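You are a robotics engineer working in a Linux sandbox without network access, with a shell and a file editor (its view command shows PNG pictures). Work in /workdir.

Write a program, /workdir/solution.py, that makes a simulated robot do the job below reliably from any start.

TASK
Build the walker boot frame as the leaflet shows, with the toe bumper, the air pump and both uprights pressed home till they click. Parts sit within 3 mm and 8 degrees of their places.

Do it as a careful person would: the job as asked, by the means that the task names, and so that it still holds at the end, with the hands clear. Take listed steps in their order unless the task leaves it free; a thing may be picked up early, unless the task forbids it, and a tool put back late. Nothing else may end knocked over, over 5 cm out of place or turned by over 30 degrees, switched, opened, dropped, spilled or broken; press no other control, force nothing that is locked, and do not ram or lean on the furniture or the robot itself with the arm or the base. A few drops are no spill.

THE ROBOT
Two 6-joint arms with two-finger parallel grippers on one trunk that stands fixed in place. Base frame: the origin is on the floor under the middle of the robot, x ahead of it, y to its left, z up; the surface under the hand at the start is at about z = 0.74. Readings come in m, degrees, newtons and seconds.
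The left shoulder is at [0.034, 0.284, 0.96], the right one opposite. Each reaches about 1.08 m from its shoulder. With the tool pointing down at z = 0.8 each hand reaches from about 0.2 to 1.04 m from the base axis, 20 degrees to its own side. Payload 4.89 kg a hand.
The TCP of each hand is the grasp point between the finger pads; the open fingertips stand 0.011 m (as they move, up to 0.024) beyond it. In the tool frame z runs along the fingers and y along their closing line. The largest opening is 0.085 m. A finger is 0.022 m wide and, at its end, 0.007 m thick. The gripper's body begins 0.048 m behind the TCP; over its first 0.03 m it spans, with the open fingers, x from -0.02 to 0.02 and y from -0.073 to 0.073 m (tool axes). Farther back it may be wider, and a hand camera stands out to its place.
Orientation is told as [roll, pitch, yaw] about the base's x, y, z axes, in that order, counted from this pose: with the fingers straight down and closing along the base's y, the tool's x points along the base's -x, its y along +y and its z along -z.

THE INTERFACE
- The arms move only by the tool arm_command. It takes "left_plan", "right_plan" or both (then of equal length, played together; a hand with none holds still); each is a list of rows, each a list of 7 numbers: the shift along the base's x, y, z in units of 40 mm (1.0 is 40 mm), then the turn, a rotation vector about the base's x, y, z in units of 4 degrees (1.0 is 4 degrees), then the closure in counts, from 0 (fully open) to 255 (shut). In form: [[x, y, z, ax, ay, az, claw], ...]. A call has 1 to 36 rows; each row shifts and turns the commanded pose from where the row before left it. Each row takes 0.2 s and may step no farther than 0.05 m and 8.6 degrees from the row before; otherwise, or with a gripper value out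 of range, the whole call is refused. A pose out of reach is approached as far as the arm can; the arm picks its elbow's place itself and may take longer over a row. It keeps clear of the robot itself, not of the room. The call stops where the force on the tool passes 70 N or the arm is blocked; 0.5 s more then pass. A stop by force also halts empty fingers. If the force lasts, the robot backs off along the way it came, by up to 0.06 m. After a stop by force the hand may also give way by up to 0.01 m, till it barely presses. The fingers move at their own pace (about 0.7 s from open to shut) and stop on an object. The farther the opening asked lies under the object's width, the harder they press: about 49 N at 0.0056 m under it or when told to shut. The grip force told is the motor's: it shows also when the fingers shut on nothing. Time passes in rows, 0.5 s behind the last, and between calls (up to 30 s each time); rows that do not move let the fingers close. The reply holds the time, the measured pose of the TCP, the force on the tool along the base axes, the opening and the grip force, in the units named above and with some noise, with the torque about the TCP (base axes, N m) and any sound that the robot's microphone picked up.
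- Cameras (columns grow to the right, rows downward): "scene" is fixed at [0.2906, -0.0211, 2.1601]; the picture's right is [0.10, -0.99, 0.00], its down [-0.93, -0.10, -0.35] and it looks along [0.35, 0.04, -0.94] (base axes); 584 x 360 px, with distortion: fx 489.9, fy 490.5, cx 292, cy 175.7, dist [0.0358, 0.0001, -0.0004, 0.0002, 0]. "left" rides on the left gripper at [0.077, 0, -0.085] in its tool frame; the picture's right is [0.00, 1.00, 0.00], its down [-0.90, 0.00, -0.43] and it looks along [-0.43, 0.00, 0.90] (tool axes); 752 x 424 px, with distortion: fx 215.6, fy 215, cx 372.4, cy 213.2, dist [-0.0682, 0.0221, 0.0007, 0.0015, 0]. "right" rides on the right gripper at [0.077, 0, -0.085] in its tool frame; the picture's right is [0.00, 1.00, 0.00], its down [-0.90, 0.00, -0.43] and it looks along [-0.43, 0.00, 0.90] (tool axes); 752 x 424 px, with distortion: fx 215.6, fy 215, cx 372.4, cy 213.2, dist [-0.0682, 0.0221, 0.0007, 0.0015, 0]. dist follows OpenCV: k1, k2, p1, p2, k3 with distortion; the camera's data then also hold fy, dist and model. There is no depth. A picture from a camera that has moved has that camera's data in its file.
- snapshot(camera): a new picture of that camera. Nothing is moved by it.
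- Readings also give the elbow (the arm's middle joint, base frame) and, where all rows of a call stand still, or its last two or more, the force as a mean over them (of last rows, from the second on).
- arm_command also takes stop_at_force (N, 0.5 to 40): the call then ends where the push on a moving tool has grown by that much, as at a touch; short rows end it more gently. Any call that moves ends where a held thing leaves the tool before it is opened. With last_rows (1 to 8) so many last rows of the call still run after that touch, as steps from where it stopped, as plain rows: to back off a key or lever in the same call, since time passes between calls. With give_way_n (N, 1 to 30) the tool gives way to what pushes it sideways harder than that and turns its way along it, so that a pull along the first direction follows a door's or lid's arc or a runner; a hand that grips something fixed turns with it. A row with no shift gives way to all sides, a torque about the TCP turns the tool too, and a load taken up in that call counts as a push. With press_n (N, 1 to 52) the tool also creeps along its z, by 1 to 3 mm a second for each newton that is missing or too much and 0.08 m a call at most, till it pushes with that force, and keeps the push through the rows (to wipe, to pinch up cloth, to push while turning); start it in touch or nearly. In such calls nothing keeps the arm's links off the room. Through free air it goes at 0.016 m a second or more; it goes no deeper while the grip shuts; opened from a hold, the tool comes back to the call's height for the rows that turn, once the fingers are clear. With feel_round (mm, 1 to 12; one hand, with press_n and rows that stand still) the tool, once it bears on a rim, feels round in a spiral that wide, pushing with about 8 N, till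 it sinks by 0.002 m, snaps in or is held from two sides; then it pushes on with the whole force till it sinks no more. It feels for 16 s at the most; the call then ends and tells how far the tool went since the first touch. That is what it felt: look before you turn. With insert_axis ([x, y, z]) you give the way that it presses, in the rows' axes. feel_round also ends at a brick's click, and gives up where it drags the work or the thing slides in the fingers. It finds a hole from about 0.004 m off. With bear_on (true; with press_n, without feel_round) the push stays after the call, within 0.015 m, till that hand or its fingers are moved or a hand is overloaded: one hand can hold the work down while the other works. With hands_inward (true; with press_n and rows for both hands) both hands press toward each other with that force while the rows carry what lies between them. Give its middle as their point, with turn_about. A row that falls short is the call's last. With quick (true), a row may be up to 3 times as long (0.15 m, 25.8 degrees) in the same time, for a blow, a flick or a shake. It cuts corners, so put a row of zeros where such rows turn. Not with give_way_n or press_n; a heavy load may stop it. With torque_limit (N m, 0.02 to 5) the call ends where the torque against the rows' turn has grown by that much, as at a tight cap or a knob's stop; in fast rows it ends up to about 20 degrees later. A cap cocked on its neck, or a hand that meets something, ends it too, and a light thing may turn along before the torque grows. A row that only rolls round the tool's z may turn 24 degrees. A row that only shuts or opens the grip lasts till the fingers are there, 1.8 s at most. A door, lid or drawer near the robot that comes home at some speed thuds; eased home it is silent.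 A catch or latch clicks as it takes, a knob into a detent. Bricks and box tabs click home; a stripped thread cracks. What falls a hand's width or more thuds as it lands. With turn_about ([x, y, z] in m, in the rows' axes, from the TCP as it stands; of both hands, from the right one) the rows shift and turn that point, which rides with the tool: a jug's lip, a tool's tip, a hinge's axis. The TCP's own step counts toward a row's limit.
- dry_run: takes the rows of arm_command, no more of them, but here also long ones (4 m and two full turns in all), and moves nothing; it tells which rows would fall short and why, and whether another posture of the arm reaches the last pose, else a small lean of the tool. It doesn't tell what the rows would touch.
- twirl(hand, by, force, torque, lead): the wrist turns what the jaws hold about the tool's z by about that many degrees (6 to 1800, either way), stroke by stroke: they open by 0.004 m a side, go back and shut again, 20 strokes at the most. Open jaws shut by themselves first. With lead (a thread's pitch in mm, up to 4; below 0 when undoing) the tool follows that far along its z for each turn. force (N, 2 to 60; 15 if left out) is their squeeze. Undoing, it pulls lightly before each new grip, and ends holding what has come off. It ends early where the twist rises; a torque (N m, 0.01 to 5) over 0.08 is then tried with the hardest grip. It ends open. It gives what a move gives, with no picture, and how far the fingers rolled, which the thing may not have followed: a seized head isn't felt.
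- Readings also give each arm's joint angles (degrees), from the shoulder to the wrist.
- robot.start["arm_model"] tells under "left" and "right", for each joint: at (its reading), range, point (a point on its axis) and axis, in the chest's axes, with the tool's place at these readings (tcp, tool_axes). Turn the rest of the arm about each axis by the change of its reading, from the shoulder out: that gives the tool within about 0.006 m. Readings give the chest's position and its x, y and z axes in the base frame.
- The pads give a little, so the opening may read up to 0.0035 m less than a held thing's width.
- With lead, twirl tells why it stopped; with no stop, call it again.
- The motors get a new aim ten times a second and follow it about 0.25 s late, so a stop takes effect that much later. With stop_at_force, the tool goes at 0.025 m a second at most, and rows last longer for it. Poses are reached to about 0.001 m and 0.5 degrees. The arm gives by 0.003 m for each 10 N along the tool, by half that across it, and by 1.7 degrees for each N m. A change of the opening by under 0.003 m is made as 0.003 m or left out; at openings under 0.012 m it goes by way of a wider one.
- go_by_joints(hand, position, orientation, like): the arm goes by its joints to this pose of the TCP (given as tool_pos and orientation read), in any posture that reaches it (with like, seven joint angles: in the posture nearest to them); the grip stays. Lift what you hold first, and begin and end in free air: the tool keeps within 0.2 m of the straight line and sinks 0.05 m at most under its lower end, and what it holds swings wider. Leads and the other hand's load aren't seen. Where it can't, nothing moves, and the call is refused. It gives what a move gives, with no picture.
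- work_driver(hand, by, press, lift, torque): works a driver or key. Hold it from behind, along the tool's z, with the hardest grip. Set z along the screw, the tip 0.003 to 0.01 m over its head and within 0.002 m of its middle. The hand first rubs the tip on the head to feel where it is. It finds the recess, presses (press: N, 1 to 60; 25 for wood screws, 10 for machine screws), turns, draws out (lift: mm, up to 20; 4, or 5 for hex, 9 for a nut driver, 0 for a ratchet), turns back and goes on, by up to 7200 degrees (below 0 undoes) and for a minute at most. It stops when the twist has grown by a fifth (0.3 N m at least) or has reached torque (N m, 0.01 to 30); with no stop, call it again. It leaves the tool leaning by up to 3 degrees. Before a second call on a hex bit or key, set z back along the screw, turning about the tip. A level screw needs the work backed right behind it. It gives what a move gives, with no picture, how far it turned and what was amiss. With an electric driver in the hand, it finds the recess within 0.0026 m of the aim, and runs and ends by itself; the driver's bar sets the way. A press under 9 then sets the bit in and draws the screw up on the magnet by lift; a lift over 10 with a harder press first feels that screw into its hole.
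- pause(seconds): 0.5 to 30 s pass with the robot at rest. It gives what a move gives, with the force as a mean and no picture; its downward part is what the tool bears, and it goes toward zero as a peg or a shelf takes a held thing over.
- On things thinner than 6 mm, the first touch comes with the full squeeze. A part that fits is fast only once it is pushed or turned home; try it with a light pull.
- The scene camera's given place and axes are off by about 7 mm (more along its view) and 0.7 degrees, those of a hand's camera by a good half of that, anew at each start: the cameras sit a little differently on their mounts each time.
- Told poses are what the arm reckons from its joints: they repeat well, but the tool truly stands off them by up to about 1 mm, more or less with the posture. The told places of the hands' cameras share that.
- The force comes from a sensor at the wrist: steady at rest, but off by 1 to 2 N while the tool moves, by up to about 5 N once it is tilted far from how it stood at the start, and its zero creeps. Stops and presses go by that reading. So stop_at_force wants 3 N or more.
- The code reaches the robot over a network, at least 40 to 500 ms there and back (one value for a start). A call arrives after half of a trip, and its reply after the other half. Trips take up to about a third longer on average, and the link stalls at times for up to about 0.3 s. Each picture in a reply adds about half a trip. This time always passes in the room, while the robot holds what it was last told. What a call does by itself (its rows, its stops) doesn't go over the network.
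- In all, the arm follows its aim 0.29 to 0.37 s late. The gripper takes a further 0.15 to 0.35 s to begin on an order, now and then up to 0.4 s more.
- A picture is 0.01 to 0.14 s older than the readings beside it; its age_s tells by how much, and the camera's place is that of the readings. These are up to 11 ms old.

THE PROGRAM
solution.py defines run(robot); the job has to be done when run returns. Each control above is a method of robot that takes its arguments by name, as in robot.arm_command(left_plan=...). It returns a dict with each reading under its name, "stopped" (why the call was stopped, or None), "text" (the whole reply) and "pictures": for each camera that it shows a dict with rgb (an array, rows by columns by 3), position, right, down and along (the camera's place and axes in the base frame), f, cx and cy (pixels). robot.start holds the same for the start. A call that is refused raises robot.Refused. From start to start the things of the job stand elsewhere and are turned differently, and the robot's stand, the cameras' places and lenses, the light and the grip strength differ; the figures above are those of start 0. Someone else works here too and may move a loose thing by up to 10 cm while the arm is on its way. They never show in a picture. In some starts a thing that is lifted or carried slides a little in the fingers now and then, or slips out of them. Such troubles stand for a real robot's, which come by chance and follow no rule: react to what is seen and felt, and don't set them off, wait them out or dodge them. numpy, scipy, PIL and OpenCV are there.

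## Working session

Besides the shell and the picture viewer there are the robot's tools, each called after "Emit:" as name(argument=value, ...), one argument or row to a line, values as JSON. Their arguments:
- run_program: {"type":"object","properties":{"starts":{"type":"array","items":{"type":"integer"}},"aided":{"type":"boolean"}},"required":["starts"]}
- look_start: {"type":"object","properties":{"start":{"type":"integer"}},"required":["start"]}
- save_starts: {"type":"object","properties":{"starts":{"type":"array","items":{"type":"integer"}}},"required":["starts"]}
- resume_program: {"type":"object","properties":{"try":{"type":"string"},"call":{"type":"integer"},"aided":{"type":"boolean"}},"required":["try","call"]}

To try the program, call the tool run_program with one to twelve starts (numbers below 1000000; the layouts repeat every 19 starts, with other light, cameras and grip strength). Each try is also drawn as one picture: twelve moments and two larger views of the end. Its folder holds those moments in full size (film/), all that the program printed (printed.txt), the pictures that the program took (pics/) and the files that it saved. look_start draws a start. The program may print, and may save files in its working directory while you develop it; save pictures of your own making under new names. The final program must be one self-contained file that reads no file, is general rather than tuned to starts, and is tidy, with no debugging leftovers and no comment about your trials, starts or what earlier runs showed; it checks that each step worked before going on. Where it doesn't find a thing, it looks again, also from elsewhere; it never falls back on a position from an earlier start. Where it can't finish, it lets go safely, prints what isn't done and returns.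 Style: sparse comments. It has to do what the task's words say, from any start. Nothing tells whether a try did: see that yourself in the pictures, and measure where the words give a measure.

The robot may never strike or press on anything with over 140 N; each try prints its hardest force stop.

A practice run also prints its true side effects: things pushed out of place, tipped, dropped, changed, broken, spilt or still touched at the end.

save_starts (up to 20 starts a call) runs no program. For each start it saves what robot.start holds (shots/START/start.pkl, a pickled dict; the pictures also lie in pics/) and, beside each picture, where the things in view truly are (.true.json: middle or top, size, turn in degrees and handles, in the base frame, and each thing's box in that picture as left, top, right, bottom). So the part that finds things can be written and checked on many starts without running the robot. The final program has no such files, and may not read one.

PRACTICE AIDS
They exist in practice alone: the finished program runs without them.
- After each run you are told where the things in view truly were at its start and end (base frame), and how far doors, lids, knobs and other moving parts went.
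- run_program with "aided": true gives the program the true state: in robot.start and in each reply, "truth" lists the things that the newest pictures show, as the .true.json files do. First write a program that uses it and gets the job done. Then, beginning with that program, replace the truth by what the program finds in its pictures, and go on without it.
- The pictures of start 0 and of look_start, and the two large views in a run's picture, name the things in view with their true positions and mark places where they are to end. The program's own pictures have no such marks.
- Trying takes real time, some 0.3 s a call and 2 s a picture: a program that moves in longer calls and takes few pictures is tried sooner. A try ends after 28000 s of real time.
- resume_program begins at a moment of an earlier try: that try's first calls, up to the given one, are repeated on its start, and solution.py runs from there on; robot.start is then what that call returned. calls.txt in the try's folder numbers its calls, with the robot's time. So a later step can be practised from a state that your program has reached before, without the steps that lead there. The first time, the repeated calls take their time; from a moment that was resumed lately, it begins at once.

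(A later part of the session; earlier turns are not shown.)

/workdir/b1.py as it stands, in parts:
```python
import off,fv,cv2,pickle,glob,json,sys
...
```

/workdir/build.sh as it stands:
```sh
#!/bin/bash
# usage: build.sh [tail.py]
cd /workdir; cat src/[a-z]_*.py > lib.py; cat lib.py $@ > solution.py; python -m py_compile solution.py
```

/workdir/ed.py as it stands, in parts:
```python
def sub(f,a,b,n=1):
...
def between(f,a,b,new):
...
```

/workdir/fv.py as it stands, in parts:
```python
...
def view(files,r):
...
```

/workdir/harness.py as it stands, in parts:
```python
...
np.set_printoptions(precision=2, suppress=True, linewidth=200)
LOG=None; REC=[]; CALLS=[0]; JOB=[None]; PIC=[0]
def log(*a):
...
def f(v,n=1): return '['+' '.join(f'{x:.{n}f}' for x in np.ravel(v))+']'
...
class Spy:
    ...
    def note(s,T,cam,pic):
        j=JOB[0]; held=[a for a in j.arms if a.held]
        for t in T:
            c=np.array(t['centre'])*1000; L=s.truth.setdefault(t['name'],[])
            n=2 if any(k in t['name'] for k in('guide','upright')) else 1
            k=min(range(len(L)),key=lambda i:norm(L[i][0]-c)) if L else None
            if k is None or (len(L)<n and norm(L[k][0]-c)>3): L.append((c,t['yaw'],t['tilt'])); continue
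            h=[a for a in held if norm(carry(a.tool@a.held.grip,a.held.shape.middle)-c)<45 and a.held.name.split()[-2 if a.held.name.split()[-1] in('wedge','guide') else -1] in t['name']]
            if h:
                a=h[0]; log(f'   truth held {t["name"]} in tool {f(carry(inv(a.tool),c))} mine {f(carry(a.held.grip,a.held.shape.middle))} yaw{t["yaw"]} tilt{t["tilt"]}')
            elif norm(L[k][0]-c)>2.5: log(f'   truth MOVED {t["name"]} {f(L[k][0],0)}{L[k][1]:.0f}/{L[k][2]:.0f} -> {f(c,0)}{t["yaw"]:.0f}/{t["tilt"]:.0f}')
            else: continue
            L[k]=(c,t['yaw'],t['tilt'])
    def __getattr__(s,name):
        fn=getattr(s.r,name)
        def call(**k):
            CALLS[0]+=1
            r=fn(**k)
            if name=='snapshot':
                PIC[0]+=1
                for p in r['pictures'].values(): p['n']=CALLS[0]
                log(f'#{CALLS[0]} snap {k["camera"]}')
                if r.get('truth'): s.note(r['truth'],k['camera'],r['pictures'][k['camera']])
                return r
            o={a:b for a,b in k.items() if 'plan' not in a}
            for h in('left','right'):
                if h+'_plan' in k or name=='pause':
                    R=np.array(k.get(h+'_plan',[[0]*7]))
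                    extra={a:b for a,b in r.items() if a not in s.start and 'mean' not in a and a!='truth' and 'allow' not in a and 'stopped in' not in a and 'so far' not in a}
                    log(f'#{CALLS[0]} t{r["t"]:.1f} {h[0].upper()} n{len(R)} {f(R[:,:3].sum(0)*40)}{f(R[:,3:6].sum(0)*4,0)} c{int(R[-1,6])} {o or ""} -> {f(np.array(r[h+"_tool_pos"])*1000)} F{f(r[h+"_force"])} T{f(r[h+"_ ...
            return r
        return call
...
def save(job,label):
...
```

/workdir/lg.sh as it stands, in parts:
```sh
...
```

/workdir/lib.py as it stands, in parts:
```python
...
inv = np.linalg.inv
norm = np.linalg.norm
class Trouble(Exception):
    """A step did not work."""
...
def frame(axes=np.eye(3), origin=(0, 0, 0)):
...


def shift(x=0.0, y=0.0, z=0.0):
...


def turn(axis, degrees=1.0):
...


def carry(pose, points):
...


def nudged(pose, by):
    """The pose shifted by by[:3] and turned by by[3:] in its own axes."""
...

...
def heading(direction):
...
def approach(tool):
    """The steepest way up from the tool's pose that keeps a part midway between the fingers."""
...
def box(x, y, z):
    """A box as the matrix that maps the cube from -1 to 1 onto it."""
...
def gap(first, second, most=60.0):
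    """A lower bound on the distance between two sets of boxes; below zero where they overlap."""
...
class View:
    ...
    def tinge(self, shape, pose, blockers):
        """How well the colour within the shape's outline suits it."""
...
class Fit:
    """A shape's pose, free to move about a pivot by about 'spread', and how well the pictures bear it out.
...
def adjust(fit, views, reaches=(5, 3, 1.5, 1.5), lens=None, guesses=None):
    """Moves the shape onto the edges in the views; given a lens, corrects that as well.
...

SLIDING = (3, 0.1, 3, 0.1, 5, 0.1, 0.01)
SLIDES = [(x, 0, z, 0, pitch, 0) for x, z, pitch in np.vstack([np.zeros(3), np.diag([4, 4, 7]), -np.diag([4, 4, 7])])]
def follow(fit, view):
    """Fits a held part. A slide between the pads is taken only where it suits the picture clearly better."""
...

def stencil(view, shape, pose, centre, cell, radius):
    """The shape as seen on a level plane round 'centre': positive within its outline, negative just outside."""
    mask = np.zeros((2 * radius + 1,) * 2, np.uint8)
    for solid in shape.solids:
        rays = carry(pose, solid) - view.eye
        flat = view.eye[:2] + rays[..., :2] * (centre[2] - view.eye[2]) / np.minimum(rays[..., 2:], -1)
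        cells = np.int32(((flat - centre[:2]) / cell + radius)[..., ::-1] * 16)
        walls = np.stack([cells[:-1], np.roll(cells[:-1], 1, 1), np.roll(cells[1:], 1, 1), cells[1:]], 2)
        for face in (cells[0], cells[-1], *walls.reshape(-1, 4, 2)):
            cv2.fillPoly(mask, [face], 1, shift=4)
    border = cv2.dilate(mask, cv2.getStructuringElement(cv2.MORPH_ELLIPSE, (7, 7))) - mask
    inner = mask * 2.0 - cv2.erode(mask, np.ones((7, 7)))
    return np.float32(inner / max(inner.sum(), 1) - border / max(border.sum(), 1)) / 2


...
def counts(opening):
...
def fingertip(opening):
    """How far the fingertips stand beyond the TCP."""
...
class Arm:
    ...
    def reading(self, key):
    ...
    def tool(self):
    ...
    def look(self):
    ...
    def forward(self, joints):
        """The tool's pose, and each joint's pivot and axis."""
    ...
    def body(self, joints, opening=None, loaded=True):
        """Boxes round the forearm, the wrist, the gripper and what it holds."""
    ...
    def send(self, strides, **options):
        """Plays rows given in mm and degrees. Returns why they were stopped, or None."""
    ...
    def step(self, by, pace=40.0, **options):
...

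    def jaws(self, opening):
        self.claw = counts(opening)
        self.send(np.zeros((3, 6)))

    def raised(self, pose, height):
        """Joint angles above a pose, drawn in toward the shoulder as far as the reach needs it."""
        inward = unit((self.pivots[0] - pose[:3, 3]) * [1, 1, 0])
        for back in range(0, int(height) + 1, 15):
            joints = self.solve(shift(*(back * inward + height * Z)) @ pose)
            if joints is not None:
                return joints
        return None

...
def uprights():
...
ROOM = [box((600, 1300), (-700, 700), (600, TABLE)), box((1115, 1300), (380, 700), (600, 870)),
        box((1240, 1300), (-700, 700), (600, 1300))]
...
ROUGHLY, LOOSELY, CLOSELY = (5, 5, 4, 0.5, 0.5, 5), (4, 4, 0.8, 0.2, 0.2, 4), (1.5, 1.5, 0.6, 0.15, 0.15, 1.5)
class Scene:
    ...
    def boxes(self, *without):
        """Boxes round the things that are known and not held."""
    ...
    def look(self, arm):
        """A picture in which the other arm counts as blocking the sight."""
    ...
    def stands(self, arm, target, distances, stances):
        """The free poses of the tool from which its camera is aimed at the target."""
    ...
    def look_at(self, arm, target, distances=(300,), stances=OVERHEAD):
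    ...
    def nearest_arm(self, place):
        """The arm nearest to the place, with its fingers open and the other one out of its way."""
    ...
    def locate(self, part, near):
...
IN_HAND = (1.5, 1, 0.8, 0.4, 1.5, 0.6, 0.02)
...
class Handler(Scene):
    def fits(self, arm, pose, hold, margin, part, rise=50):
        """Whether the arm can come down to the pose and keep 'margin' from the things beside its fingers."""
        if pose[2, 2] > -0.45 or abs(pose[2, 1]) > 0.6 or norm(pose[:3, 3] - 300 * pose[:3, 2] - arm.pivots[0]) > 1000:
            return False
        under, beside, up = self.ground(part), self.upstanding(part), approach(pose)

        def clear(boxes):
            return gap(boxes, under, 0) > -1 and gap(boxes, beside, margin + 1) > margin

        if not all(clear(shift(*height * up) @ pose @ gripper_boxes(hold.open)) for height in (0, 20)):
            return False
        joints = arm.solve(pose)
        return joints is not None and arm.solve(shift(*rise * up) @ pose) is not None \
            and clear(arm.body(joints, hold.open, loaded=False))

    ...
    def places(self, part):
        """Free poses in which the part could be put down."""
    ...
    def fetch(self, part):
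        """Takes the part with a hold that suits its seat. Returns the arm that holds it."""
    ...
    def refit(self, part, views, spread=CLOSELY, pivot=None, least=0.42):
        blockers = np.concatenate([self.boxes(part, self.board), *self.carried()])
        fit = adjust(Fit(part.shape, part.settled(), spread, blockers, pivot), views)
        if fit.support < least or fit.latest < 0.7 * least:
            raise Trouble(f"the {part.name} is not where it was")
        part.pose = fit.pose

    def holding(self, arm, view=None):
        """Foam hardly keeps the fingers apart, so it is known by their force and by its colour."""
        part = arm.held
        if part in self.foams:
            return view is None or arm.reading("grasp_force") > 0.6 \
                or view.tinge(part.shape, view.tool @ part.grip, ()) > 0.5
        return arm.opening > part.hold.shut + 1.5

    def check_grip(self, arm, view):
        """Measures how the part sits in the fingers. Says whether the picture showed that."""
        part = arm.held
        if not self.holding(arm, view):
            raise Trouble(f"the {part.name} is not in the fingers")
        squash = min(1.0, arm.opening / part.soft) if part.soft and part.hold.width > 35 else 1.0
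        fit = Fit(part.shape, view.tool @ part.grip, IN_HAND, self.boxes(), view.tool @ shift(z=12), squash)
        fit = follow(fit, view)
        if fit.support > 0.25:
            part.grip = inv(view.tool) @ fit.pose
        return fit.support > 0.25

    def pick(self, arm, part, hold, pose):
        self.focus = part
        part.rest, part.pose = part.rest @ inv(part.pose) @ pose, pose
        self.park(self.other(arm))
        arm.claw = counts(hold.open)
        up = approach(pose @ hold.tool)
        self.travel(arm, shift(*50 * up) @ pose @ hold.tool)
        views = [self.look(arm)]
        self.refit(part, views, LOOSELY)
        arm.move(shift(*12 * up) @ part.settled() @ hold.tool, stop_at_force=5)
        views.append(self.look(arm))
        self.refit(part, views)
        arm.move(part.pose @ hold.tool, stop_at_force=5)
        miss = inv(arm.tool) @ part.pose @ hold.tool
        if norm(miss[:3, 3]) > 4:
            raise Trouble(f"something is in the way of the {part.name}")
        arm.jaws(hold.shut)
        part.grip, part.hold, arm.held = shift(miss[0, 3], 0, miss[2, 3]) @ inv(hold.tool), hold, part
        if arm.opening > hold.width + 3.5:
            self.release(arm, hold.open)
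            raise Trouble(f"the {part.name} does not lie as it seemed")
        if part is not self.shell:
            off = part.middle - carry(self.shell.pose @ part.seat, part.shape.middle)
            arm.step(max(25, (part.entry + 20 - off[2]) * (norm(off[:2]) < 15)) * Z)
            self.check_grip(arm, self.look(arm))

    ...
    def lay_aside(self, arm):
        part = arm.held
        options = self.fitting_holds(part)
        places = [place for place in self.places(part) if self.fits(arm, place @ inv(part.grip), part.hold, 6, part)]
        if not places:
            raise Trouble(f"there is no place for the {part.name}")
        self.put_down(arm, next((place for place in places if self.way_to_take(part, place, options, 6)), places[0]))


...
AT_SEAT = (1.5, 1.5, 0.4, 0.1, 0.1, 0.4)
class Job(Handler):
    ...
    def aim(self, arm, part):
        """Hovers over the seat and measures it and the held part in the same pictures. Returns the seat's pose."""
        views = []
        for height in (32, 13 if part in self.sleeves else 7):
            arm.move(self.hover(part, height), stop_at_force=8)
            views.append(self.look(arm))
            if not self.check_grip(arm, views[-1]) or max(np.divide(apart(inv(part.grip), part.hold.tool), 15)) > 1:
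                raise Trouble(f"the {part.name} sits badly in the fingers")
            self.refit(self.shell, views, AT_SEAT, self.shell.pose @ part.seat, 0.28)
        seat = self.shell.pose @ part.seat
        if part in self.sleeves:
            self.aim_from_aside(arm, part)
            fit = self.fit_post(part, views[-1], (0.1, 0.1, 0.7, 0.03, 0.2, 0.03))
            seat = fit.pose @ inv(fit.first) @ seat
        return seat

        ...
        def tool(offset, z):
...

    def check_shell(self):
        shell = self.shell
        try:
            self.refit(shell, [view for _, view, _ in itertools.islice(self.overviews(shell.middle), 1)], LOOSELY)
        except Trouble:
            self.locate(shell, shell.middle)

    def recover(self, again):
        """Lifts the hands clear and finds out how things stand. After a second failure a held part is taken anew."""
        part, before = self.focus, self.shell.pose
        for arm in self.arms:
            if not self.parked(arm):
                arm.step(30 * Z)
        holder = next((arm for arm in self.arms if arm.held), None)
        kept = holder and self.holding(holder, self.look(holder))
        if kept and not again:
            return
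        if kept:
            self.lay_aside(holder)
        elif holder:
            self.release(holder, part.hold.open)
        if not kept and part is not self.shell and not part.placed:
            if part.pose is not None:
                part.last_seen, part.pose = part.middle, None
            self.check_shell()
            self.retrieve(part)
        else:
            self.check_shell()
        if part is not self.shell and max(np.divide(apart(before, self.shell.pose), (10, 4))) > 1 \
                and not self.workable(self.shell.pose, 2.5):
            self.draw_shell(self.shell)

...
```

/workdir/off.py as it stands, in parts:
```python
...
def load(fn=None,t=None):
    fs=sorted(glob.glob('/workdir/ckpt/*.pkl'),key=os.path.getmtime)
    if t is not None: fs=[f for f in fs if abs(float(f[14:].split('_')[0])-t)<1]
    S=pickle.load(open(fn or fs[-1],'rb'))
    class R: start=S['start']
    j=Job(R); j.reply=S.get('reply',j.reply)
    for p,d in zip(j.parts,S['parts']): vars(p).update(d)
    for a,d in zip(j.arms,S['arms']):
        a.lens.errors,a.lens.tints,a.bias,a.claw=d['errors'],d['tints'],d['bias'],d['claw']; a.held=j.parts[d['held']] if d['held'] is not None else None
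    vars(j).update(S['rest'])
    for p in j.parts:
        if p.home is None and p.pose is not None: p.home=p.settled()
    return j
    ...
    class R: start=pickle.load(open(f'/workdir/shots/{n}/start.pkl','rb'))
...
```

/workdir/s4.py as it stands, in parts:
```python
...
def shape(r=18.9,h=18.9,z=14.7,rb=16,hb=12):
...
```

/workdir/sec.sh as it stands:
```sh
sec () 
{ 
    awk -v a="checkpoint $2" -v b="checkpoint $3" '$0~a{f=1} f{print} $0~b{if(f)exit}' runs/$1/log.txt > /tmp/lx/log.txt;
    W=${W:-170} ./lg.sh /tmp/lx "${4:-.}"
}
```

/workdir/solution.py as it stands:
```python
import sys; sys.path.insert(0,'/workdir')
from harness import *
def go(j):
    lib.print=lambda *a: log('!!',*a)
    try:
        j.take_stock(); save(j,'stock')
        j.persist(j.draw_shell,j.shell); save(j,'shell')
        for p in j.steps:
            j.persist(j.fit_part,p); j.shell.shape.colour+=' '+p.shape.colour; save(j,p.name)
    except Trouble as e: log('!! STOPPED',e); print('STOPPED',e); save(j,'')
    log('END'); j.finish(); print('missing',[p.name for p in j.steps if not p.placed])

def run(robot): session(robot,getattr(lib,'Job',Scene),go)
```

```bash
cd /workdir && python - <<'E'
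s=open('harness.py').read()
a=s.index("            c=np.array(t['centre'])*1000; L="); b=s.index("    def __getattr__")
s=s[:a]+'''            c=np.array(t['centre'])*1000; first=t['name'] not in s.truth; L=s.truth.setdefault(t['name'],[])
            h=[a for a in held if norm(carry(a.tool@a.held.grip,a.held.shape.middle)-c)<45 and a.held.name.split()[-2 if a.held.name.split()[-1] in('wedge','guide') else -1] in t['name']]
            if h:
                a=h[0]; log(f'   truth held {t["name"]} in tool {f(carry(inv(a.tool),c))} mine {f(carry(a.held.grip,a.held.shape.middle))} yaw{t["yaw"]} tilt{t["tilt"]}')
            elif all(norm(k-c)>2.5 for k in L):
                L.append(c)
                if CALLS[0]>45 or RESUMED[0]: log(f'   truth AT {t["name"]} {f(c,1)} {t["yaw"]:.0f}/{t["tilt"]:.0f}')
        TRUTH[CALLS[0]]=T
'''+s[b:]
s=s.replace("LOG=None;","TRUTH={}; RESUMED=[0]; LOG=None;")
open('harness.py','w').write(s)
E
sed -n '/^def spy(name/,$p' harness.py; cat s5.py; . sec.sh;  W=150 sec 036_start1022 'far tip' 'zzz' | grep -E "^(!!|<<|>> (pick|put|lay)| truth held.*tip|#.*LEFT| fit\[(work_out|refit\] far tip|grip))" | sed -n 14,44p; grep -h "MOVED upright tip \[946" runs/036_start1022/log.txt | uniq
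```

```text
def spy(name,show=lambda r:r):
    fn=getattr(lib.Job,name,None)
    if fn is None: return
    def w(self,*a,**k):
        t=time.process_time(); tag=' '.join(x.name if hasattr(x,'name') else pp(x.tool) if isinstance(x,Hold) else '' for x in a)
        log('>>',name,tag); r=fn(self,*a,**k)
        if show: log('<<',name,show(r))
        return r
    setattr(lib.Job,name,w)
for n in('pick','relay','steady','aim','aim_from_aside','fit_part','put_down','recover','secure','locate','search','retrieve','lay_aside','pat_down','check_shell'): spy(n,None)
spy('shell_place',pp); spy('slide_in'); spy('press_home'); spy('seated'); spy('work_out',lambda t:f'{pp(t.pose)} sup{t.support:.2f} n{t.seen}')
def key(r): return '%.2f_%.4f_%.4f'%(r['t'],r['left_tool_pos'][0],r['right_tool_pos'][1])
def save(job,label):
    if label: job.left.send(np.zeros((1,6)))
    S=dict(reply={a:b for a,b in job.reply.items() if a!='pictures'},start=job.first,calls=CALLS[0],parts=[{a:b for a,b in vars(p).items() if a in('pose','grip','placed','rest','hold','slant','home','last_seen')} for p in job.parts],
      arms=[dict(errors=a.lens.errors,tints=a.lens.tints,bias=a.bias,claw=a.claw,held=job.parts.index(a.held) if a.held else None) for a in job.arms],
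      rest={a:b for a,b in vars(job).items() if isinstance(b,(bool,float,int,np.ndarray))})
    if not label: return pickle.dump(S,open('crash.pkl','wb'))
    os.makedirs('/workdir/ckpt',exist_ok=True)
    pickle.dump(S,open('/workdir/ckpt/'+key(job.reply)+'.pkl','wb'))
    log(f'== checkpoint {label} call {CALLS[0]}')
def begin(robot,cls):
    global LOG
    LOG=open('log.txt','w'); spy=Spy(robot); CALLS[0]=0; REC.clear()
    if robot.start['t']>0:
        k=np.array(key(robot.start).split('_'),float)
        fn=max((n for n in glob.glob('/workdir/ckpt/*.pkl') if (abs(np.array(n[14:-4].split('_'),float)-k)<[.35,.002,.002]).all()),key=os.path.getmtime)
        S=pickle.load(open(fn,'rb')); spy.start=S['start']; job=cls(spy); job.reply=robot.start; CALLS[0]=S['calls']
        for p,d in zip(job.parts,S['parts']): vars(p).update(d)
        for a,d in zip(job.arms,S['arms']):
            a.lens.errors,a.lens.tints,a.bias,a.claw=d['errors'],d['tints'],d['bias'],d['claw']; a.held=job.parts[d['held']] if d['held'] is not None else None
        vars(job).update(S['rest'])
        for p in job.parts:
            if p.home is None and p.pose is not None: p.home=p.settled()
            if p.placed: job.shell.shape.colour+=' '+p.shape.colour
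    else: job=cls(spy)
    job.first={a:b for a,b in spy.start.items()}; JOB[0]=job
    return job
def session(robot,cls,fn):
    job=begin(robot,cls); t=time.process_time()
    try: fn(job)
    except Exception: log(traceback.format_exc()); print(traceback.format_exc()[-120:]); save(job,'')
    pickle.dump(REC,open('fits.pkl','wb')); log('cpu',time.process_time()-t)
"""s5.py run part n1,n2,.. : offline work_out"""
from b1 import *
import time
np.set_printoptions(precision=1,suppress=True)
run=sys.argv[1]; j=off.load(f'runs/{run}/crash.pkl'); p=[q for q in j.parts if q.name==sys.argv[2]][0]; p.pose=None; p.placed=False; p.grip=None
ims=[]
for a in sys.argv[3:]:
    V=views_of(run,j,list(map(int,a.split(',')))); t=time.time()
    P=list(Shadow(V[0],p.shape,j.upstanding(p),carry(V[0].told,[0,-60,300])*[1,1,0]+[0,0,740],260,2).peaks(3))
    pl=min(P,key=lambda q:norm(V[1].project(q)-[372,170]))
    f=j.work_out(p,V,V[0].eye,pl)
    print(a,pl,carry(f.pose,p.shape.middle),Rotation.from_matrix(f.pose[:3,:3]).as_euler('xyz',degrees=True),'%.2f'%f.support,f.seen,'tinge %.2f'%np.mean([v.tinge(p.shape,f.pose,f.blockers) for v in V]),'%.0fs'%(time.time()-t))
    ims+=[overlay(v,p.shape,f.pose,f.blockers,300) for v in V]
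cv2.imwrite('v/a.png',mont(ims,5))
#491 t788.6 L n13 [102.3 77.2 259.8][0 -0 11] c231 -> [803.5 117.1 1060.0] F[-1.7 -1.8 0.8] w6.8 g0.0 LEFT-TOOL {'heard': 'thud'} 
!! Trouble: the left arm was stopped: stopped in row 13 (left hand): the held thing left the tool; the commanded pose is now the measured one.
<< seated False
 fit[work_out] far tip v[506, 508, 510, 512, 515] sup0.55 n243 tinge1.00 d[3.86 0.39 -8.53 -0.01 0.01 0.52 0] [796.2 95.6 732.7][0 0.0 109.4]
<< work_out [796.2 95.6 732.7][0 0.0 109.4] sup0.55 n243
>> pick left near tip [0 11.5 32.0][180.0 30.0 90.0] 
 fit[refit] far tip v[517] sup0.54 n53 tinge-0.57 d[-1.12 0.70 -0.18 -0.01 0.01 0.69 0] [795.1 96.3 732.5][0 0.0 110.1]
 fit[refit] far tip v[517, 519] sup0.48 n106 tinge-0.84 d[0.43 0.75 -0.60 -0.02 -0.01 -0.15 0] [795.5 97.0 732.1][0 0.0 110.0]
 truth held upright tip in tool [-0.3 0.4 17.9] mine [-0.4 0 23.1] yaw-70.0 tilt90
 fit[grip] far tip v[523] sup0.52 n53 tinge-0.80 d[-0.17 1.05 1.09 0.04 0.40 0.03 -0.03] [796.1 98.9 756.2][0.3 0.2 110.0]
>> put_down left 
 truth held upright tip in tool [1.3 -0.3 19.1] mine [-6.0 1.1 29.6] yaw-90.0 tilt115
 fit[grip] far tip v[525] sup0.71 n42 tinge0.26 d[1.17 0.02 -1.15 -0.03 -1.28 0.08 0.01] [718.4 38.1 774.0][-1.0 0.1 90.2]
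>> pick left near tip [-17.7 0 28.3][180.0 40.0 180.0] 
 fit[refit] far tip v[531] sup0.17 n54 tinge-0.41 d[-0.93 5.32 0.21 0 0.01 -1.51 0] [718.1 43.3 748.3][0 0.0 88.7]
!! Trouble: the near tip is not where it was.
 fit[work_out] far tip v[536, 538, 540, 542, 544] sup0.42 n231 tinge0.33 d[-1.29 -0.48 -3.13 0 0.01 2.54 0] [706.7 36.9 744.7][0 0 -89.5]
<< work_out [715.5 35.9 750.6][38.9 -7.6 -92.0] sup0.55 n253
>> pick left near tip [0 18.6 30.6][180.0 45.0 90.0] 
 fit[refit] far tip v[547] sup0.63 n55 tinge0.66 d[1.61 -1.73 -0.65 0.01 -0.01 7.42 0] [717.2 35.1 750.0][38.9 -7.5 -84.6]
 fit[refit] far tip v[547, 549] sup0.63 n103 tinge-0.73 d[-0.03 0.13 -1.40 0.01 0 1.21 0] [717.2 35.4 749.2][38.9 -7.6 -83.4]
 truth held upright tip in tool [1.9 0.3 54.3] mine [-0.2 0 26.6] yaw-88.0 tilt90
!! Trouble: the near tip is not in the fingers.
 fit[work_out] far tip v[560, 562, 564, 566, 568] sup0.41 n231 tinge0.31 d[-0.94 -1.64 -3.46 0 0 4.57 0] [707.5 32.4 745.5][0 0 92.6]
<< work_out [716.1 31.9 752.0][-40.1 11.6 88.0] sup0.49 n254
 fit[work_out] far tip v[560, 570, 572, 574, 576] sup0.22 n227 tinge-0.46 d[3.90 0.59 -1.42 0 0 -3.18 0] [608.3 176.8 709.9][0 0.0 -92.7]
<< work_out [608.3 176.8 709.9][0 0.0 -92.7] sup0.22 n227
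 fit[work_out] far tip v[560, 578, 580, 582, 584] sup0.25 n247 tinge0.88 d[1.53 -4.72 4.26 0 0 3.18 0] [606.5 181.8 726.4][0 0 89.0]
<< work_out [606.5 181.8 726.4][0 0 89.0] sup0.25 n247
 fit[work_out] far tip v[586, 588, 590, 592, 594] sup0.39 n244 tinge0.21 d[-1.20 -1.44 -3.61 0 0.01 2.13 0] [707.3 31.5 745.0][0 0 92.0]
<< work_out [716.1 31.8 751.4][-39.3 7.1 89.9] sup0.53 n245
   truth MOVED upright tip [946 140 996]102/0 -> [719 38 760]90/0
   truth MOVED upright tip [946 140 996]102/0 -> [793 95 748]-71/90
   truth MOVED upright tip [946 140 996]102/0 -> [709 37 756]-90/90
   truth MOVED upright tip [946 140 996]102/0 -> [709 32 756]-88/90
   truth MOVED upright tip [946 140 996]102/0 -> [710 29 756]-87/90
   truth MOVED upright tip [946 140 996]102/0 -> [710 28 756]-87/90
   truth MOVED upright tip [946 140 996]102/0 -> [709 28 756]-87/90
```

```bash
cd /workdir && cat b1.py; python fv.py 036_start1022 300 5 506::raw 508::raw 510::raw 512::raw 515::raw 536::raw 538::raw 540::raw 542::raw 544::raw && echo ok
```

```text
import off,fv,cv2,pickle,glob,json,sys
from lib import *
from mont import mont
def views_of(run,j,ns):
    files,REC=fv.load('runs/'+run); out=[]
    for n in ns:
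        f=files[n]; m=json.load(open(f[:-4]+'.json')); arm=j.left if 'left' in f else j.right
        if 'f' not in m: m['f']=m['fx']
        v=View(dict(m,rgb=cv2.imread(f)[:,:,::-1].copy(),n=n),arm.lens,finger_boxes(85)); out.append(v)
    return out
def overlay(v,shape,pose,blockers,size=700,full=False):
    fv.SH['x']=shape
    return fv.draw(v,[dict(name='x',pose=pose,blockers=blockers)],size,full=full)
if __name__=='__main__':
    j=off.load('runs/028_start3/crash.pkl')
    V=views_of('028_start3',j,[3,5,7,9,12,14,16])
    b=j.board; bl=j.boxes(*j.parts)
    for v in V:
        f=adjust(Fit(b.shape,b.settled(),LOOSELY,bl),[v]); print(v.picture['n'],f.pose[:3,3],f.support,f.seen)
    f=adjust(Fit(b.shape,b.settled(),(8,8,.8,.2,.2,2),bl),V,(8,5,3,1.5)); print(f.pose[:3,3],f.support,f.seen)
    cv2.imwrite('v/a.png',mont([overlay(v,b.shape,f.pose,bl,760) for v in (V[3],V[6])],2))
ok
```

View /workdir/v/a.png

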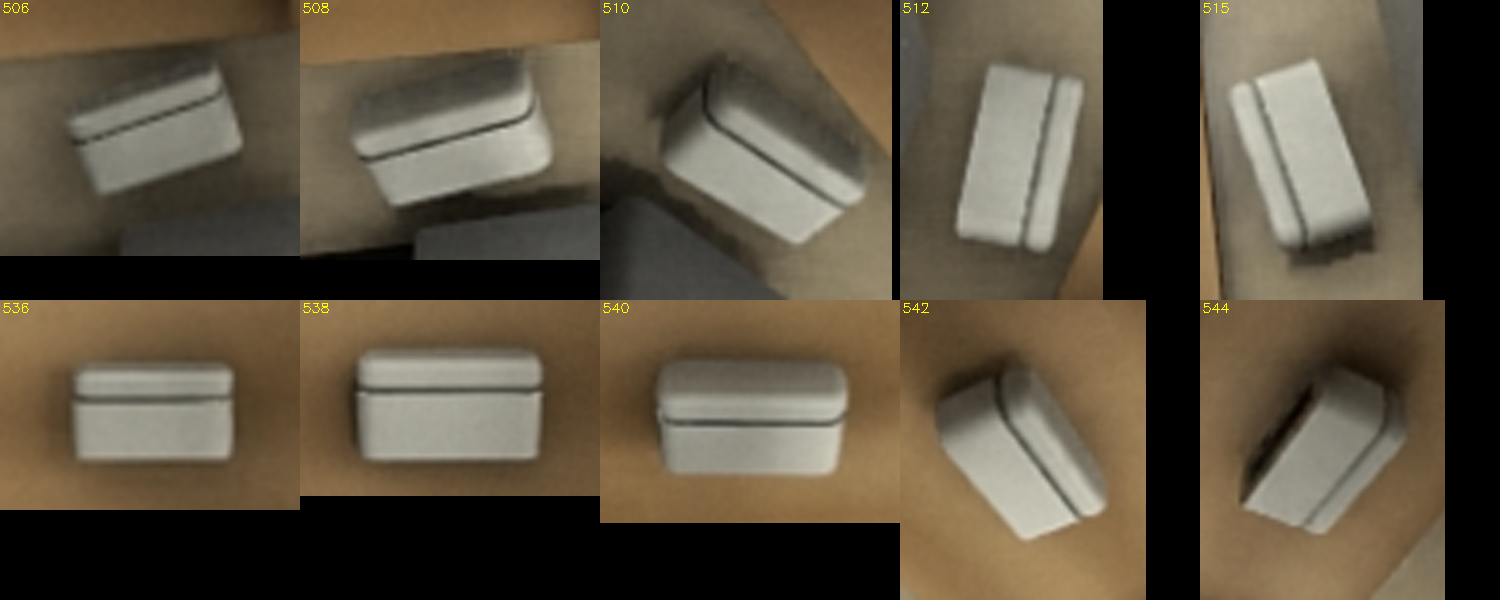

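```bash
cd /workdir && cat src/a_geom.py | sed -n 1,114p; cat ed.py
```

```text
"""Builds the walker boot frame in the leaflet's order. Lengths are in mm, angles in degrees."""
import functools
import itertools

import cv2
import numpy as np
from scipy.spatial.transform import Rotation

TABLE = 740.0
X, Y, Z = np.eye(3)
inv = np.linalg.inv
norm = np.linalg.norm


class Trouble(Exception):
    """A step did not work."""


# ---------------------------------------------------------------- geometry

def unit(v):
    return v / (norm(v, axis=-1, keepdims=True) + 1e-12)


def frame(axes=np.eye(3), origin=(0, 0, 0)):
    pose = np.eye(4)
    pose[:3, :3], pose[:3, 3] = axes, origin
    return pose


def shift(x=0.0, y=0.0, z=0.0):
    return frame(origin=(x, y, z))


def turn(axis, degrees=1.0):
    return frame(Rotation.from_rotvec(np.multiply(axis, degrees), degrees=True).as_matrix())


def carry(pose, points):
    return np.asarray(points) @ pose[:3, :3].T + pose[:3, 3]


def nudged(pose, by):
    """The pose shifted by by[:3] and turned by by[3:] in its own axes."""
    return pose @ shift(*by[:3]) @ turn(by[3:])


def stride(a, b):
    """Shift and rotation vector from pose a to pose b, in the base's axes."""
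    spin = Rotation.from_matrix(b[:3, :3] @ a[:3, :3].T).as_rotvec(degrees=True)
    return np.r_[b[:3, 3] - a[:3, 3], spin]


def stepped(pose, by):
    """The pose shifted by by[:3] and turned by by[3:] in the base's axes."""
    return frame(turn(by[3:])[:3, :3] @ pose[:3, :3], pose[:3, 3] + by[:3])


def apart(a, b):
    by = stride(a, b)
    return norm(by[:3]), norm(by[3:])


def heading(direction):
    return np.degrees(np.arctan2(direction[1], direction[0]))


def hand_pose(at, side, lean=0.0):
    """Fingers down, the camera toward the heading 'side', the wrist leaning toward the camera."""
    return shift(*at) @ turn(Z, side) @ turn(Y, lean) @ np.diag([1.0, -1.0, -1.0, 1.0])


def approach(tool):
    """The steepest way up from the tool's pose that keeps a part midway between the fingers."""
    return unit(Z - tool[2, 1] * tool[:3, 1])


def box(x, y, z):
    """A box as the matrix that maps the cube from -1 to 1 onto it."""
    ends = np.array([x, y, z], float)
    return frame(np.diag(abs(ends[:, 1] - ends[:, 0]) / 2), ends.mean(1))


def bar(a, b, half, beyond=0.0):
    along = unit(np.subtract(b, a))
    across = unit(np.cross(along, Z if abs(along[2]) < 0.9 else X))
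    length = norm(np.subtract(b, a)) / 2 + beyond
    return frame(np.c_[along * length, across * half, np.cross(along, across) * half], np.add(a, b) / 2)


def gap(first, second, most=60.0):
    """A lower bound on the distance between two sets of boxes; below zero where they overlap."""
    spans = [abs(boxes[:, :3, :3]).sum(2) for boxes in (first, second)]
    rough = abs(first[:, None, :3, 3] - second[None, :, :3, 3]) - spans[0][:, None] - spans[1][None]
    i, j = np.nonzero(rough.max(2) < most)
    if not len(i):
        return most
    a, b = first[i, :3, :3].swapaxes(1, 2), second[j, :3, :3].swapaxes(1, 2)
    axes = unit(np.concatenate([a, b, np.cross(a[:, :, None], b[:, None]).reshape(-1, 9, 3)], 1))
    sizes = abs(axes @ np.concatenate([a, b], 1).swapaxes(1, 2)).sum(2)
    offsets = abs(axes @ (first[i, :3, 3] - second[j, :3, 3])[..., None])[..., 0]
    return min(most, np.where(sizes > 1e-3, offsets - sizes, -np.inf).max(1).min())


def hidden(eye, points, boxes, slack=2.0):
    """Which points lie more than 'slack' behind the surface of a box, seen from the eye."""
    into = inv(boxes)
    start = (into[:, :3, :3] @ eye + into[:, :3, 3])[:, None]
    rays = (points - eye) @ into[:, :3, :3].swapaxes(1, 2) + 1e-12
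    low, high = (-1 - start) / rays, (1 - start) / rays
    enter, leave = np.minimum(low, high).max(2), np.maximum(low, high).min(2)
    return ((enter < leave) & (leave > 0) & (enter < 1 - slack / norm(points - eye, axis=1))).any(0)


def sub(f,a,b,n=1):
    p='/workdir/src/'+[x for x in __import__('os').listdir('/workdir/src') if x.startswith(f+'_')][0]; s=open(p).read()
    assert s.count(a)>=1,('missing',a[:60]); assert n==0 or s.count(a)==n,('count',s.count(a),a[:60])
    open(p,'w').write(s.replace(a,b))
def between(f,a,b,new):
    p='/workdir/src/'+[x for x in __import__('os').listdir('/workdir/src') if x.startswith(f+'_')][0]; s=open(p).read()
    i=s.index(a); k=s.index(b,i+1) if b else len(s); open(p,'w').write(s[:i]+new+s[k:])
```

```bash
cd /workdir && . sec.sh; W=150 sec 036_start1019 'far narrow' 'zzz' | grep -v MOVED | grep -v "^#.* c75 " | grep -v "fit\[\(refre\|work\)" | awk '/work_out \[769.3 119.5/{f=1} f' | grep -E "^(!!|<<|>>|#.*n[0-9][0-9] | fit\[refit\] shell| truth held)" | head -50
```

```text
<< work_out [769.3 119.5 757.1][100.8 8.3 58.4] sup0.78 n491
>> fit_part near narrow guide
>> relay near narrow guide 
>> pick left near narrow guide [0 14.9 28.9][180.0 -45.0 -90.0] 
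!! Trouble: the left arm finds no free way.
>> recover 
>> check_shell 
 fit[refit] shell v[517] sup0.51 n281 tinge1.00 d[0 0.06 -1.85 -0.46 0.91 0.11 0] [899.8 82.4 738.2][-1.0 -0.2 -76.8]
>> retrieve near narrow guide
>> search near narrow guide 
>> work_out near narrow guide 
<< work_out [792.3 104.3 752.1][78.8 -8.7 -121.6] sup0.77 n502
>> fit_part near narrow guide
>> relay near narrow guide 
>> pick left near narrow guide [0 14.9 28.9][180.0 -45.0 -90.0] 
!! Trouble: the left arm finds no free way.
>> recover 
>> check_shell 
 fit[refit] shell v[531] sup0.53 n280 tinge1.00 d[0.95 0.10 -2.42 -0.36 0.90 0.04 0] [900.8 82.6 737.6][-1.0 -0.1 -76.8]
>> retrieve near narrow guide
>> search near narrow guide 
>> work_out near narrow guide 
<< work_out [769.3 119.4 757.6][101.5 8.6 58.5] sup0.76 n503
>> fit_part near narrow guide
>> relay near narrow guide 
>> pick left near narrow guide [0 14.9 28.9][180.0 -45.0 -90.0] 
#543 t1060.4 L n31 [4.4 106.2 -13.5][-62 -29 55] c13 -> [775.6 126.3 821.8] F[0.4 -0.8 -0.2] w81.2 g0.0 
 truth held narrow strap guide in tool [-0.8 0.5 21.3] mine [0.6 0 21.4] yaw58.0 tilt102
>> put_down left 
!! Trouble: the left arm finds no free way.
>> recover 
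 truth held narrow strap guide in tool [0 -0.3 21.3] mine [0.1 0.3 21.5] yaw58.0 tilt102
>> lay_aside left
>> put_down left 
#553 t1079.7 L n28 [-68.0 -75.2 -25.4][103 -49 -112] c73 -> [704.7 45.2 802.4] F[0 -1.5 -0.1] w69.1 g32.0 
 truth held narrow strap guide in tool [-0.1 0 21.7] mine [0.1 0.3 21.5] yaw-90.0 tilt179
>> check_shell 
 fit[refit] shell v[560] sup0.50 n281 tinge1.00 d[-0.11 0.07 -2.23 -0.40 0.94 -0.13 0] [900.6 82.7 737.8][-1.0 -0.2 -76.9]
>> fit_part near narrow guide
>> pick left near narrow guide [-17.7 0 28.3][180.0 40.0 180.0] 
#561 t1098.0 L n15 [-51.7 -55.1 -72.7][12 12 88] c171 -> [720.2 27.7 827.4] F[-0.8 -0.3 1.2] w27.9 g0.0 
 truth held narrow strap guide in tool [-4.7 0.4 21.1] mine [-4.9 0 22.8] yaw-90.0 tilt180
#569 t1115.5 L n36 [103.8 94.2 275.4][-85 -3 -134] c231 -> [822.5 122.4 1076.8] F[0.5 -0.3 -1.5] w16.1 g27.2 
>> aim left near narrow guide
 truth held narrow strap guide in tool [-3.8 0.7 22.9] mine [-5.2 0.1 22.8] yaw103.0 tilt179
 fit[refit] shell v[572] sup0.36 n185 tinge0.91 d[1.26 -0.60 -0.06 -0.04 0.03 -0.80 0] [900.5 80.7 739.9][0 0 -77.7]
 truth held narrow strap guide in tool [-5.1 0.1 22.2] mine [-5.3 0.1 23.2] yaw102.0 tilt179
 fit[refit] shell v[572, 574] sup0.36 n388 tinge0.85 d[-5.10 -0.28 -0.53 -0.12 0.15 -2.68 0] [897.1 82.9 739.2][-0.1 0.2 -80.4]
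>> aim_from_aside left near narrow guide
#575 t1126.2 R n19 [209.1 563.8 132.6][8 -33 31] c171 -> [769.4 85.6 1131.8] F[-0.8 -1.0 0.3] w27.9 g0.0 
```

```bash
cd /workdir && python - <<'E'
import off,re,time
from lib import *
j=off.load('runs/036_start1019/crash.pkl')
p=[q for q in j.parts if q.name=='near narrow guide'][0]; p.grip=None; j.left.held=None
j.shell.pose=shift(899.8,82.4,738.2)@turn(Z,-76.8)
p.pose=p.rest=frame(Rotation.from_euler('xyz',[100.8,8.3,58.4],degrees=True).as_matrix(),(769.3,119.5,757.1))
got=[]
def pick(arm,part,hold,pose): got.append((arm,hold,pose)); raise StopIteration
j.pick=pick
try: j.fetch(p)
except StopIteration: pass
arm,hold,pose=got[0]; T=pose@hold.tool; print(T.round(2),hold.open)
obst=np.concatenate([ROOM,j.boxes()])
up=approach(T)
for h in (0,20,50,80,110,170,230,290):
    P=shift(*50*up)@T; J=arm.raised(P,h) 
    if J is None: print(h,None); continue
    B=arm.body(J,hold.open); g=[gap(B[k:k+1],obst) for k in range(len(B))]
    print(h,arm.forward(J)[0][:3,3],np.round(min(g),1),np.argmin(g),J)
E
grep -n "^#51[0-9] \|^#50[0-9] " runs/036_start1019/log.txt | grep -v snap | cut -c1-150
```

```text
[[ -0.8   0.5   0.4 772.1]
 [  0.4   0.8  -0.4 120.3]
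 [ -0.6  -0.1  -0.8 771.7]
 [  0.    0.    0.    1. ]] 80.8
0 [775.8 126.5 821.2] 12.1 10 [  5.8  43.2  96.5 168.8  69.4 -17.8]
20 [775.8 126.5 841.2] 12.1 10 [  5.8  41.2  96.4 166.6  69.4 -17.8]
50 [775.8 126.5 871.2] 6.1 11 [  5.8  38.2  95.9 163.2  69.4 -17.8]
80 [775.7 126.5 901.3] 4.4 10 [  5.8  35.5  95.2 159.7  69.4 -17.8]
110 [775.8 126.5 931.2] 21.6 10 [  5.8  33.   94.  156.   69.4 -17.8]
170 [775.8 126.5 991.2] 24.6 10 [  5.8  28.5  90.9 148.5  69.4 -17.8]
230 [ 775.7  126.5 1051.2] 48.8 10 [  5.8  25.   86.6 140.7  69.4 -17.8]
290 [ 775.8  126.4 1111.2] 60.0 0 [  5.8  22.6  81.  132.6  69.4 -17.8]
1068:#501 t937.4 L n3 [0.0 0.0 0.0][0 0 0] c171  -> [716.2 41.3 1083.2] F[-0.1 -0.8 1.1] T[-0.05 0.02 0.04] w28.5 g0.1   
1070:#502 t942.4 L n20 [54.1 40.6 -182.8][-97 -57 81] c75  -> [770.0 83.2 900.6] F[-0.2 -1.4 0.2] T[0.13 0.01 0.18] w60.5 g0.1   
1081:#504 t945.2 L n6 [-43.8 -29.3 45.5][1 40 0] c75  -> [726.1 53.1 946.4] F[-0.1 0.2 0.3] T[-0.05 0.00 -0.02] w60.5 g0.1   
1089:#506 t948.1 L n3 [47.8 42.9 -79.8][-0 -15 0] c75  -> [774.3 96.8 866.4] F[-0.4 -0.3 0.6] T[0.02 -0.04 0.02] w60.5 g0.0   
1097:#508 t951.6 L n9 [-15.7 -21.0 -2.4][12 -13 59] c75  -> [758.5 74.9 864.2] F[-0.5 -0.3 1.5] T[-0.07 -0.02 -0.01] w60.5 g0.1   
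1105:#510 t958.2 L n22 [12.2 97.7 -30.1][-58 15 29] c75  -> [770.5 173.1 833.2] F[0.6 0.2 -0.1] T[-0.04 0.08 -0.03] w60.5 g0.0   
1113:#512 t967.5 L n36 [0.0 -153.4 50.0][43 2 -176] c75  -> [770.3 19.8 884.5] F[-0.3 -0.4 1.9] T[-0.10 -0.06 -0.02] w60.5 g0.0   
1114:#513 t968.9 L n2 [0.0 -0.0 -50.0][-0 -0 0] c75  -> [770.2 19.8 833.1] F[-0.1 0.0 1.5] T[-0.13 -0.02 -0.01] w60.5 g0.1   
1130:#515 t973.9 L n1 [0.0 0.0 30.0][0 0 0] c13  -> [770.4 19.5 863.9] F[-0.4 0.0 1.0] T[-0.08 -0.08 -0.04] w81.2 g0.0   
1132:#516 t980.9 L n29 [0.2 63.0 36.0][-57 -61 71] c75  -> [770.8 82.7 899.6] F[0.3 -1.1 0.3] T[0.10 0.08 0.15] w60.5 g0.0   
1143:#518 t985.6 L n15 [13.4 28.6 46.7][1 40 0] c75  -> [783.6 111.2 946.0] F[-0.2 0.5 0.5] T[-0.08 -0.02 0.01] w60.5 g0.0   
```

```bash
cd /workdir && cp -r src src_v2 && python - <<'E'
from ed import *
# jaws
between('d',"    def jaws(self, opening):","    def raised(",'''    def jaws(self, opening):
        """Soft things yield by fits and starts, which may end the call before the fingers are there."""
        self.claw = counts(opening)
        for _ in range(4):
            if not self.send(np.zeros((3, 6))):
                break

''')
sub('g',"for height in (0, 20)):","for height in (0, 20, 60, 100, 140)):")
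sub('g','''        arm.jaws(hold.shut)
''','''        for _ in range(2 if part in self.foams else 1):
            arm.jaws(hold.shut)
''')
between('g',"    def holding(self","    def pick(",'''    def holding(self, arm, view=None):
        """Foam hardly keeps the fingers apart, so it is known by their force and by its colour."""
        part, tip = arm.held, fingertip(arm.opening)
        if gap(part.grip @ part.shape.boxes, box((-9, 9), (-5, 5), (tip - 35, tip - 1))[None]) > 0:
            return False
        if part in self.foams:
            return view is None or arm.reading("grasp_force") > 0.6 \\
                or view.tinge(part.shape, view.tool @ part.grip, ()) > 0.5
        return arm.opening > part.hold.shut + 1.5

    def check_grip(self, arm, view):
        """Measures how the part sits in the fingers. Says whether the picture showed that."""
        part = arm.held
        squash = min(1.0, arm.opening / part.soft) if part.soft and part.hold.width > 35 else 1.0
        fit = Fit(part.shape, view.tool @ part.grip, IN_HAND, self.boxes(), view.tool @ shift(z=12), squash)
        fit = follow(fit, view) if self.holding(arm, view) else fit
        if fit.support > 0.25:
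            part.grip = inv(view.tool) @ fit.pose
        if not self.holding(arm, view):
            raise Trouble(f"the {part.name} is not in the fingers")
        return fit.support > 0.25

''')
sub('g',"places = [place for place in self.places(part) if self.fits(arm, place @ inv(part.grip), part.hold, 6, part)]",
"places = [place for place in self.places(part)\n                  if self.fits(arm, shift(z=8) @ place @ inv(part.grip), part.hold, 6, part)]")
E
grep -n "spy('work_out'" harness.py; python - <<'E'
s=open('/workdir/harness.py').read()
s=s.replace("def key(r):",'''_wo=lib.Job.work_out
def work_out(self,part,views,eye,place):
    fit=_wo(self,part,views,eye,place); os.makedirs('/workdir/fallen',exist_ok=True)
    k=part.name.split()[-2 if part.name.split()[-1] in('wedge','guide') else -1]
    T=[t for v in views for t in TRUTH.get(v.picture.get('n'),[]) if k in t['name'] and (k!='upright' or 'tip' not in t['name'])]
    pickle.dump(dict(state=state(self),part=self.parts.index(part),eye=eye,place=place,truth=T,pose=fit.pose,support=fit.support,
        views=[(v.picture,v.lens is self.left.lens,v.fingers) for v in views]),open('/workdir/fallen/%d_%s_%d.pkl'%(time.time(),k,CALLS[0]),'wb'))
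    return fit
lib.Job.work_out=work_out
def key(r):''')
s=s.replace("""def save(job,label):
    if label: job.left.send(np.zeros((1,6)))
    S=dict(""","""def state(job):
    return dict(""").replace("""    if not label: return pickle.dump(S""","""def save(job,label):
    if label: job.left.send(np.zeros((1,6)))
    S=state(job)
    if not label: return pickle.dump(S""").replace("        k=np.array(key(robot.start)","        RESUMED[0]=1; k=np.array(key(robot.start)")
open('/workdir/harness.py','w').write(s)
s=open('/workdir/off.py').read()
s=s.replace("""    fs=sorted(glob.glob('/workdir/ckpt/*.pkl'),key=os.path.getmtime)
    if t is not None: fs=[f for f in fs if abs(float(f[14:].split('_')[0])-t)<1]
    S=pickle.load(open(fn or fs[-1],'rb'))
""","""    if isinstance(fn,dict): S=fn
    else:
        fs=sorted(glob.glob('/workdir/ckpt/*.pkl'),key=os.path.getmtime)
        if t is not None: fs=[f for f in fs if abs(float(f[14:].split('_')[0])-t)<1]
        S=pickle.load(open(fn or fs[-1],'rb'))
""")
open('/workdir/off.py','w').write(s)
E
./build.sh; python - <<'E'
import pickle,glob,json
d=json.load(open(sorted(glob.glob('/workdir/shots/0/pics/*.true.json'))[0])); d=d if isinstance(d,list) else d.get('things') or list(d.values())[0]
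print([t for t in d if 'tip' in t['name']][0])
E
grep checkpoint runs/036_start1021/log.txt | tr '\n' ' '
```

```text
91:spy('shell_place',pp); spy('slide_in'); spy('press_home'); spy('seated'); spy('work_out',lambda t:f'{pp(t.pose)} sup{t.support:.2f} n{t.seen}')
{'name': 'upright tip', 'centre': [0.961, -0.21, 0.752], 'size': [0.044, 0.016, 0.024], 'yaw': -101.0, 'tilt': 0, 'foot_top_z': [0.74, 0.764], 'box': [219, 306, 230, 317]}
== checkpoint stock call 44 == checkpoint shell call 57 == checkpoint insole call 77 == checkpoint green wedge call 112 == checkpoint yellow wedge call 132 == checkpoint red wedge call 152 == checkpoint pump call 177 == checkpoint bumper call 213 == checkpoint far upright call 242 == checkpoint near upright call 269 == checkpoint far wide guide call 293 == checkpoint near wide guide call 318 == checkpoint far narrow guide call 356 == checkpoint near narrow guide call 379 == checkpoint far tip call 417 == checkpoint near tip call 455 
```

```bash
cd /workdir && python - <<'E'
from ed import *
between('c',"SLIDING = (3","def stencil(",'''def hopped(fit, views, hops, spread):
    """The best fit that can be reached by hops of these sizes, as edges close together may trap a plain one."""
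    pivot, steps = fit.pivot, [step for step in np.diag(hops) if step.any()]
    for _ in range(5):
        starts = [nudged(pivot, by) @ inv(pivot) @ fit.pose for by in (np.zeros(6), *steps, *-np.array(steps))]
        better = max((adjust(Fit(fit.shape, start, spread, fit.blockers, pivot, fit.squash), views, (5, 3, 1.5))
                      for start in starts), key=lambda entry: entry.support)
        if better.support < fit.support + 0.03:
            break
        fit = better
    return fit


def follow(fit, view):
    """Fits a held part. A slide between the pads is taken only where it suits the picture clearly better."""
    best = hopped(adjust(fit, [view]), [view], (4, 0, 4, 0, 7, 0), (3, 0.1, 3, 0.1, 5, 0.1, 0.01))
    return best if best.support > max(0.55, fit.support + 0.04 + 6 / (fit.seen + 1)) else fit


''')
sub('g','''        if fit.support < least or''','''        if fit.support < 0.65:
            fit = hopped(fit, views, (5, 5, 0, 0, 0, 0), spread)
        if fit.support < least or''')
sub('h',"self.refit(self.shell, views, AT_SEAT, self.shell.pose @ part.seat, 0.28)","self.refit(self.shell, views, AT_SEAT, self.shell.pose @ shift(*part.seat[:3, 3]), 0.28)")
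between('h',"    def check_shell(self):","    def recover(",'''    def check_shell(self):
        """Follows the shell if it has been moved, looking from well above its uprights."""
        shell, arm = self.shell, self.nearest_arm(self.shell.middle)
        views = [self.look_at(arm, shell.middle, [400], [(side, lean) for lean in (0, 10, 20, 30)]) for side in (190, 120)]
        try:
            self.refit(shell, list(filter(None, views)) or [self.look(arm)], LOOSELY)
        except Trouble:
            self.locate(shell, shell.middle)

''')
E
./build.sh; cat > t1.py <<'E'
from b1 import *
import lib
np.set_printoptions(precision=1,suppress=True)
for run,ns in (('036_start1014',[448,450]),('036_start1019',[572,574]),('036_start1014',[410]),('036_start1019',[517])):
    files,REC=fv.load('runs/'+run); R=[[r for r in REC if r['n']==n and r['name']=='shell'][0] for n in ns]; V=[fv.view(files,r) for r in R]
    r=R[0]; sh=fv.SH['shell']
    for k in range(1,len(V)+1):
        f=adjust(Fit(sh,r['first'],r['spread'][:6],r['blockers'],r['pivot']),V[:k]); g=hopped(f,V[:k],(5,5,0,0,0,0),r['spread'][:6])
        print(run,ns[:k],f.pose[:3,3],'%.2f'%f.support,'->',g.pose[:3,3],'%.1f %.2f'%(heading(g.pose[:3,0]),g.support))
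j=off.load('runs/036_start1014/crash.pkl')
for side in (190,120):
    print([ (g[:3,3].round(), round(np.degrees(np.arccos(-g[2,2])))) for g in j.stands(j.left,j.shell.middle,[400],[(side,l) for l in (0,10,20,30)])])
E
python t1.py
```

```text
036_start1014 [448] [900.1  81.  739.6] 0.43 -> [894.9  79.4 739.3] -78.5 0.64
036_start1014 [448, 450] [899.9  80.7 739.3] 0.41 -> [894.7  79.4 738.9] -78.6 0.63
036_start1019 [572] [900.5  80.7 739.9] 0.36 -> [895.6  79.5 739.2] -77.8 0.54
036_start1019 [572, 574] [900.5  80.8 739.8] 0.36 -> [895.7  79.5 739. ] -77.9 0.56
036_start1014 [410] [899.   80.8 738.1] 0.55 -> [899.2  76.1 737.4] -77.4 0.65
036_start1019 [517] [899.8  82.4 738.2] 0.51 -> [896.7  80.9 738.8] -77.6 0.72
[(array([ 733.,   52., 1039.]), 30)]
[(array([ 838.,  188., 1065.]), 20), (array([ 815.,  228., 1039.]), 30)]
```

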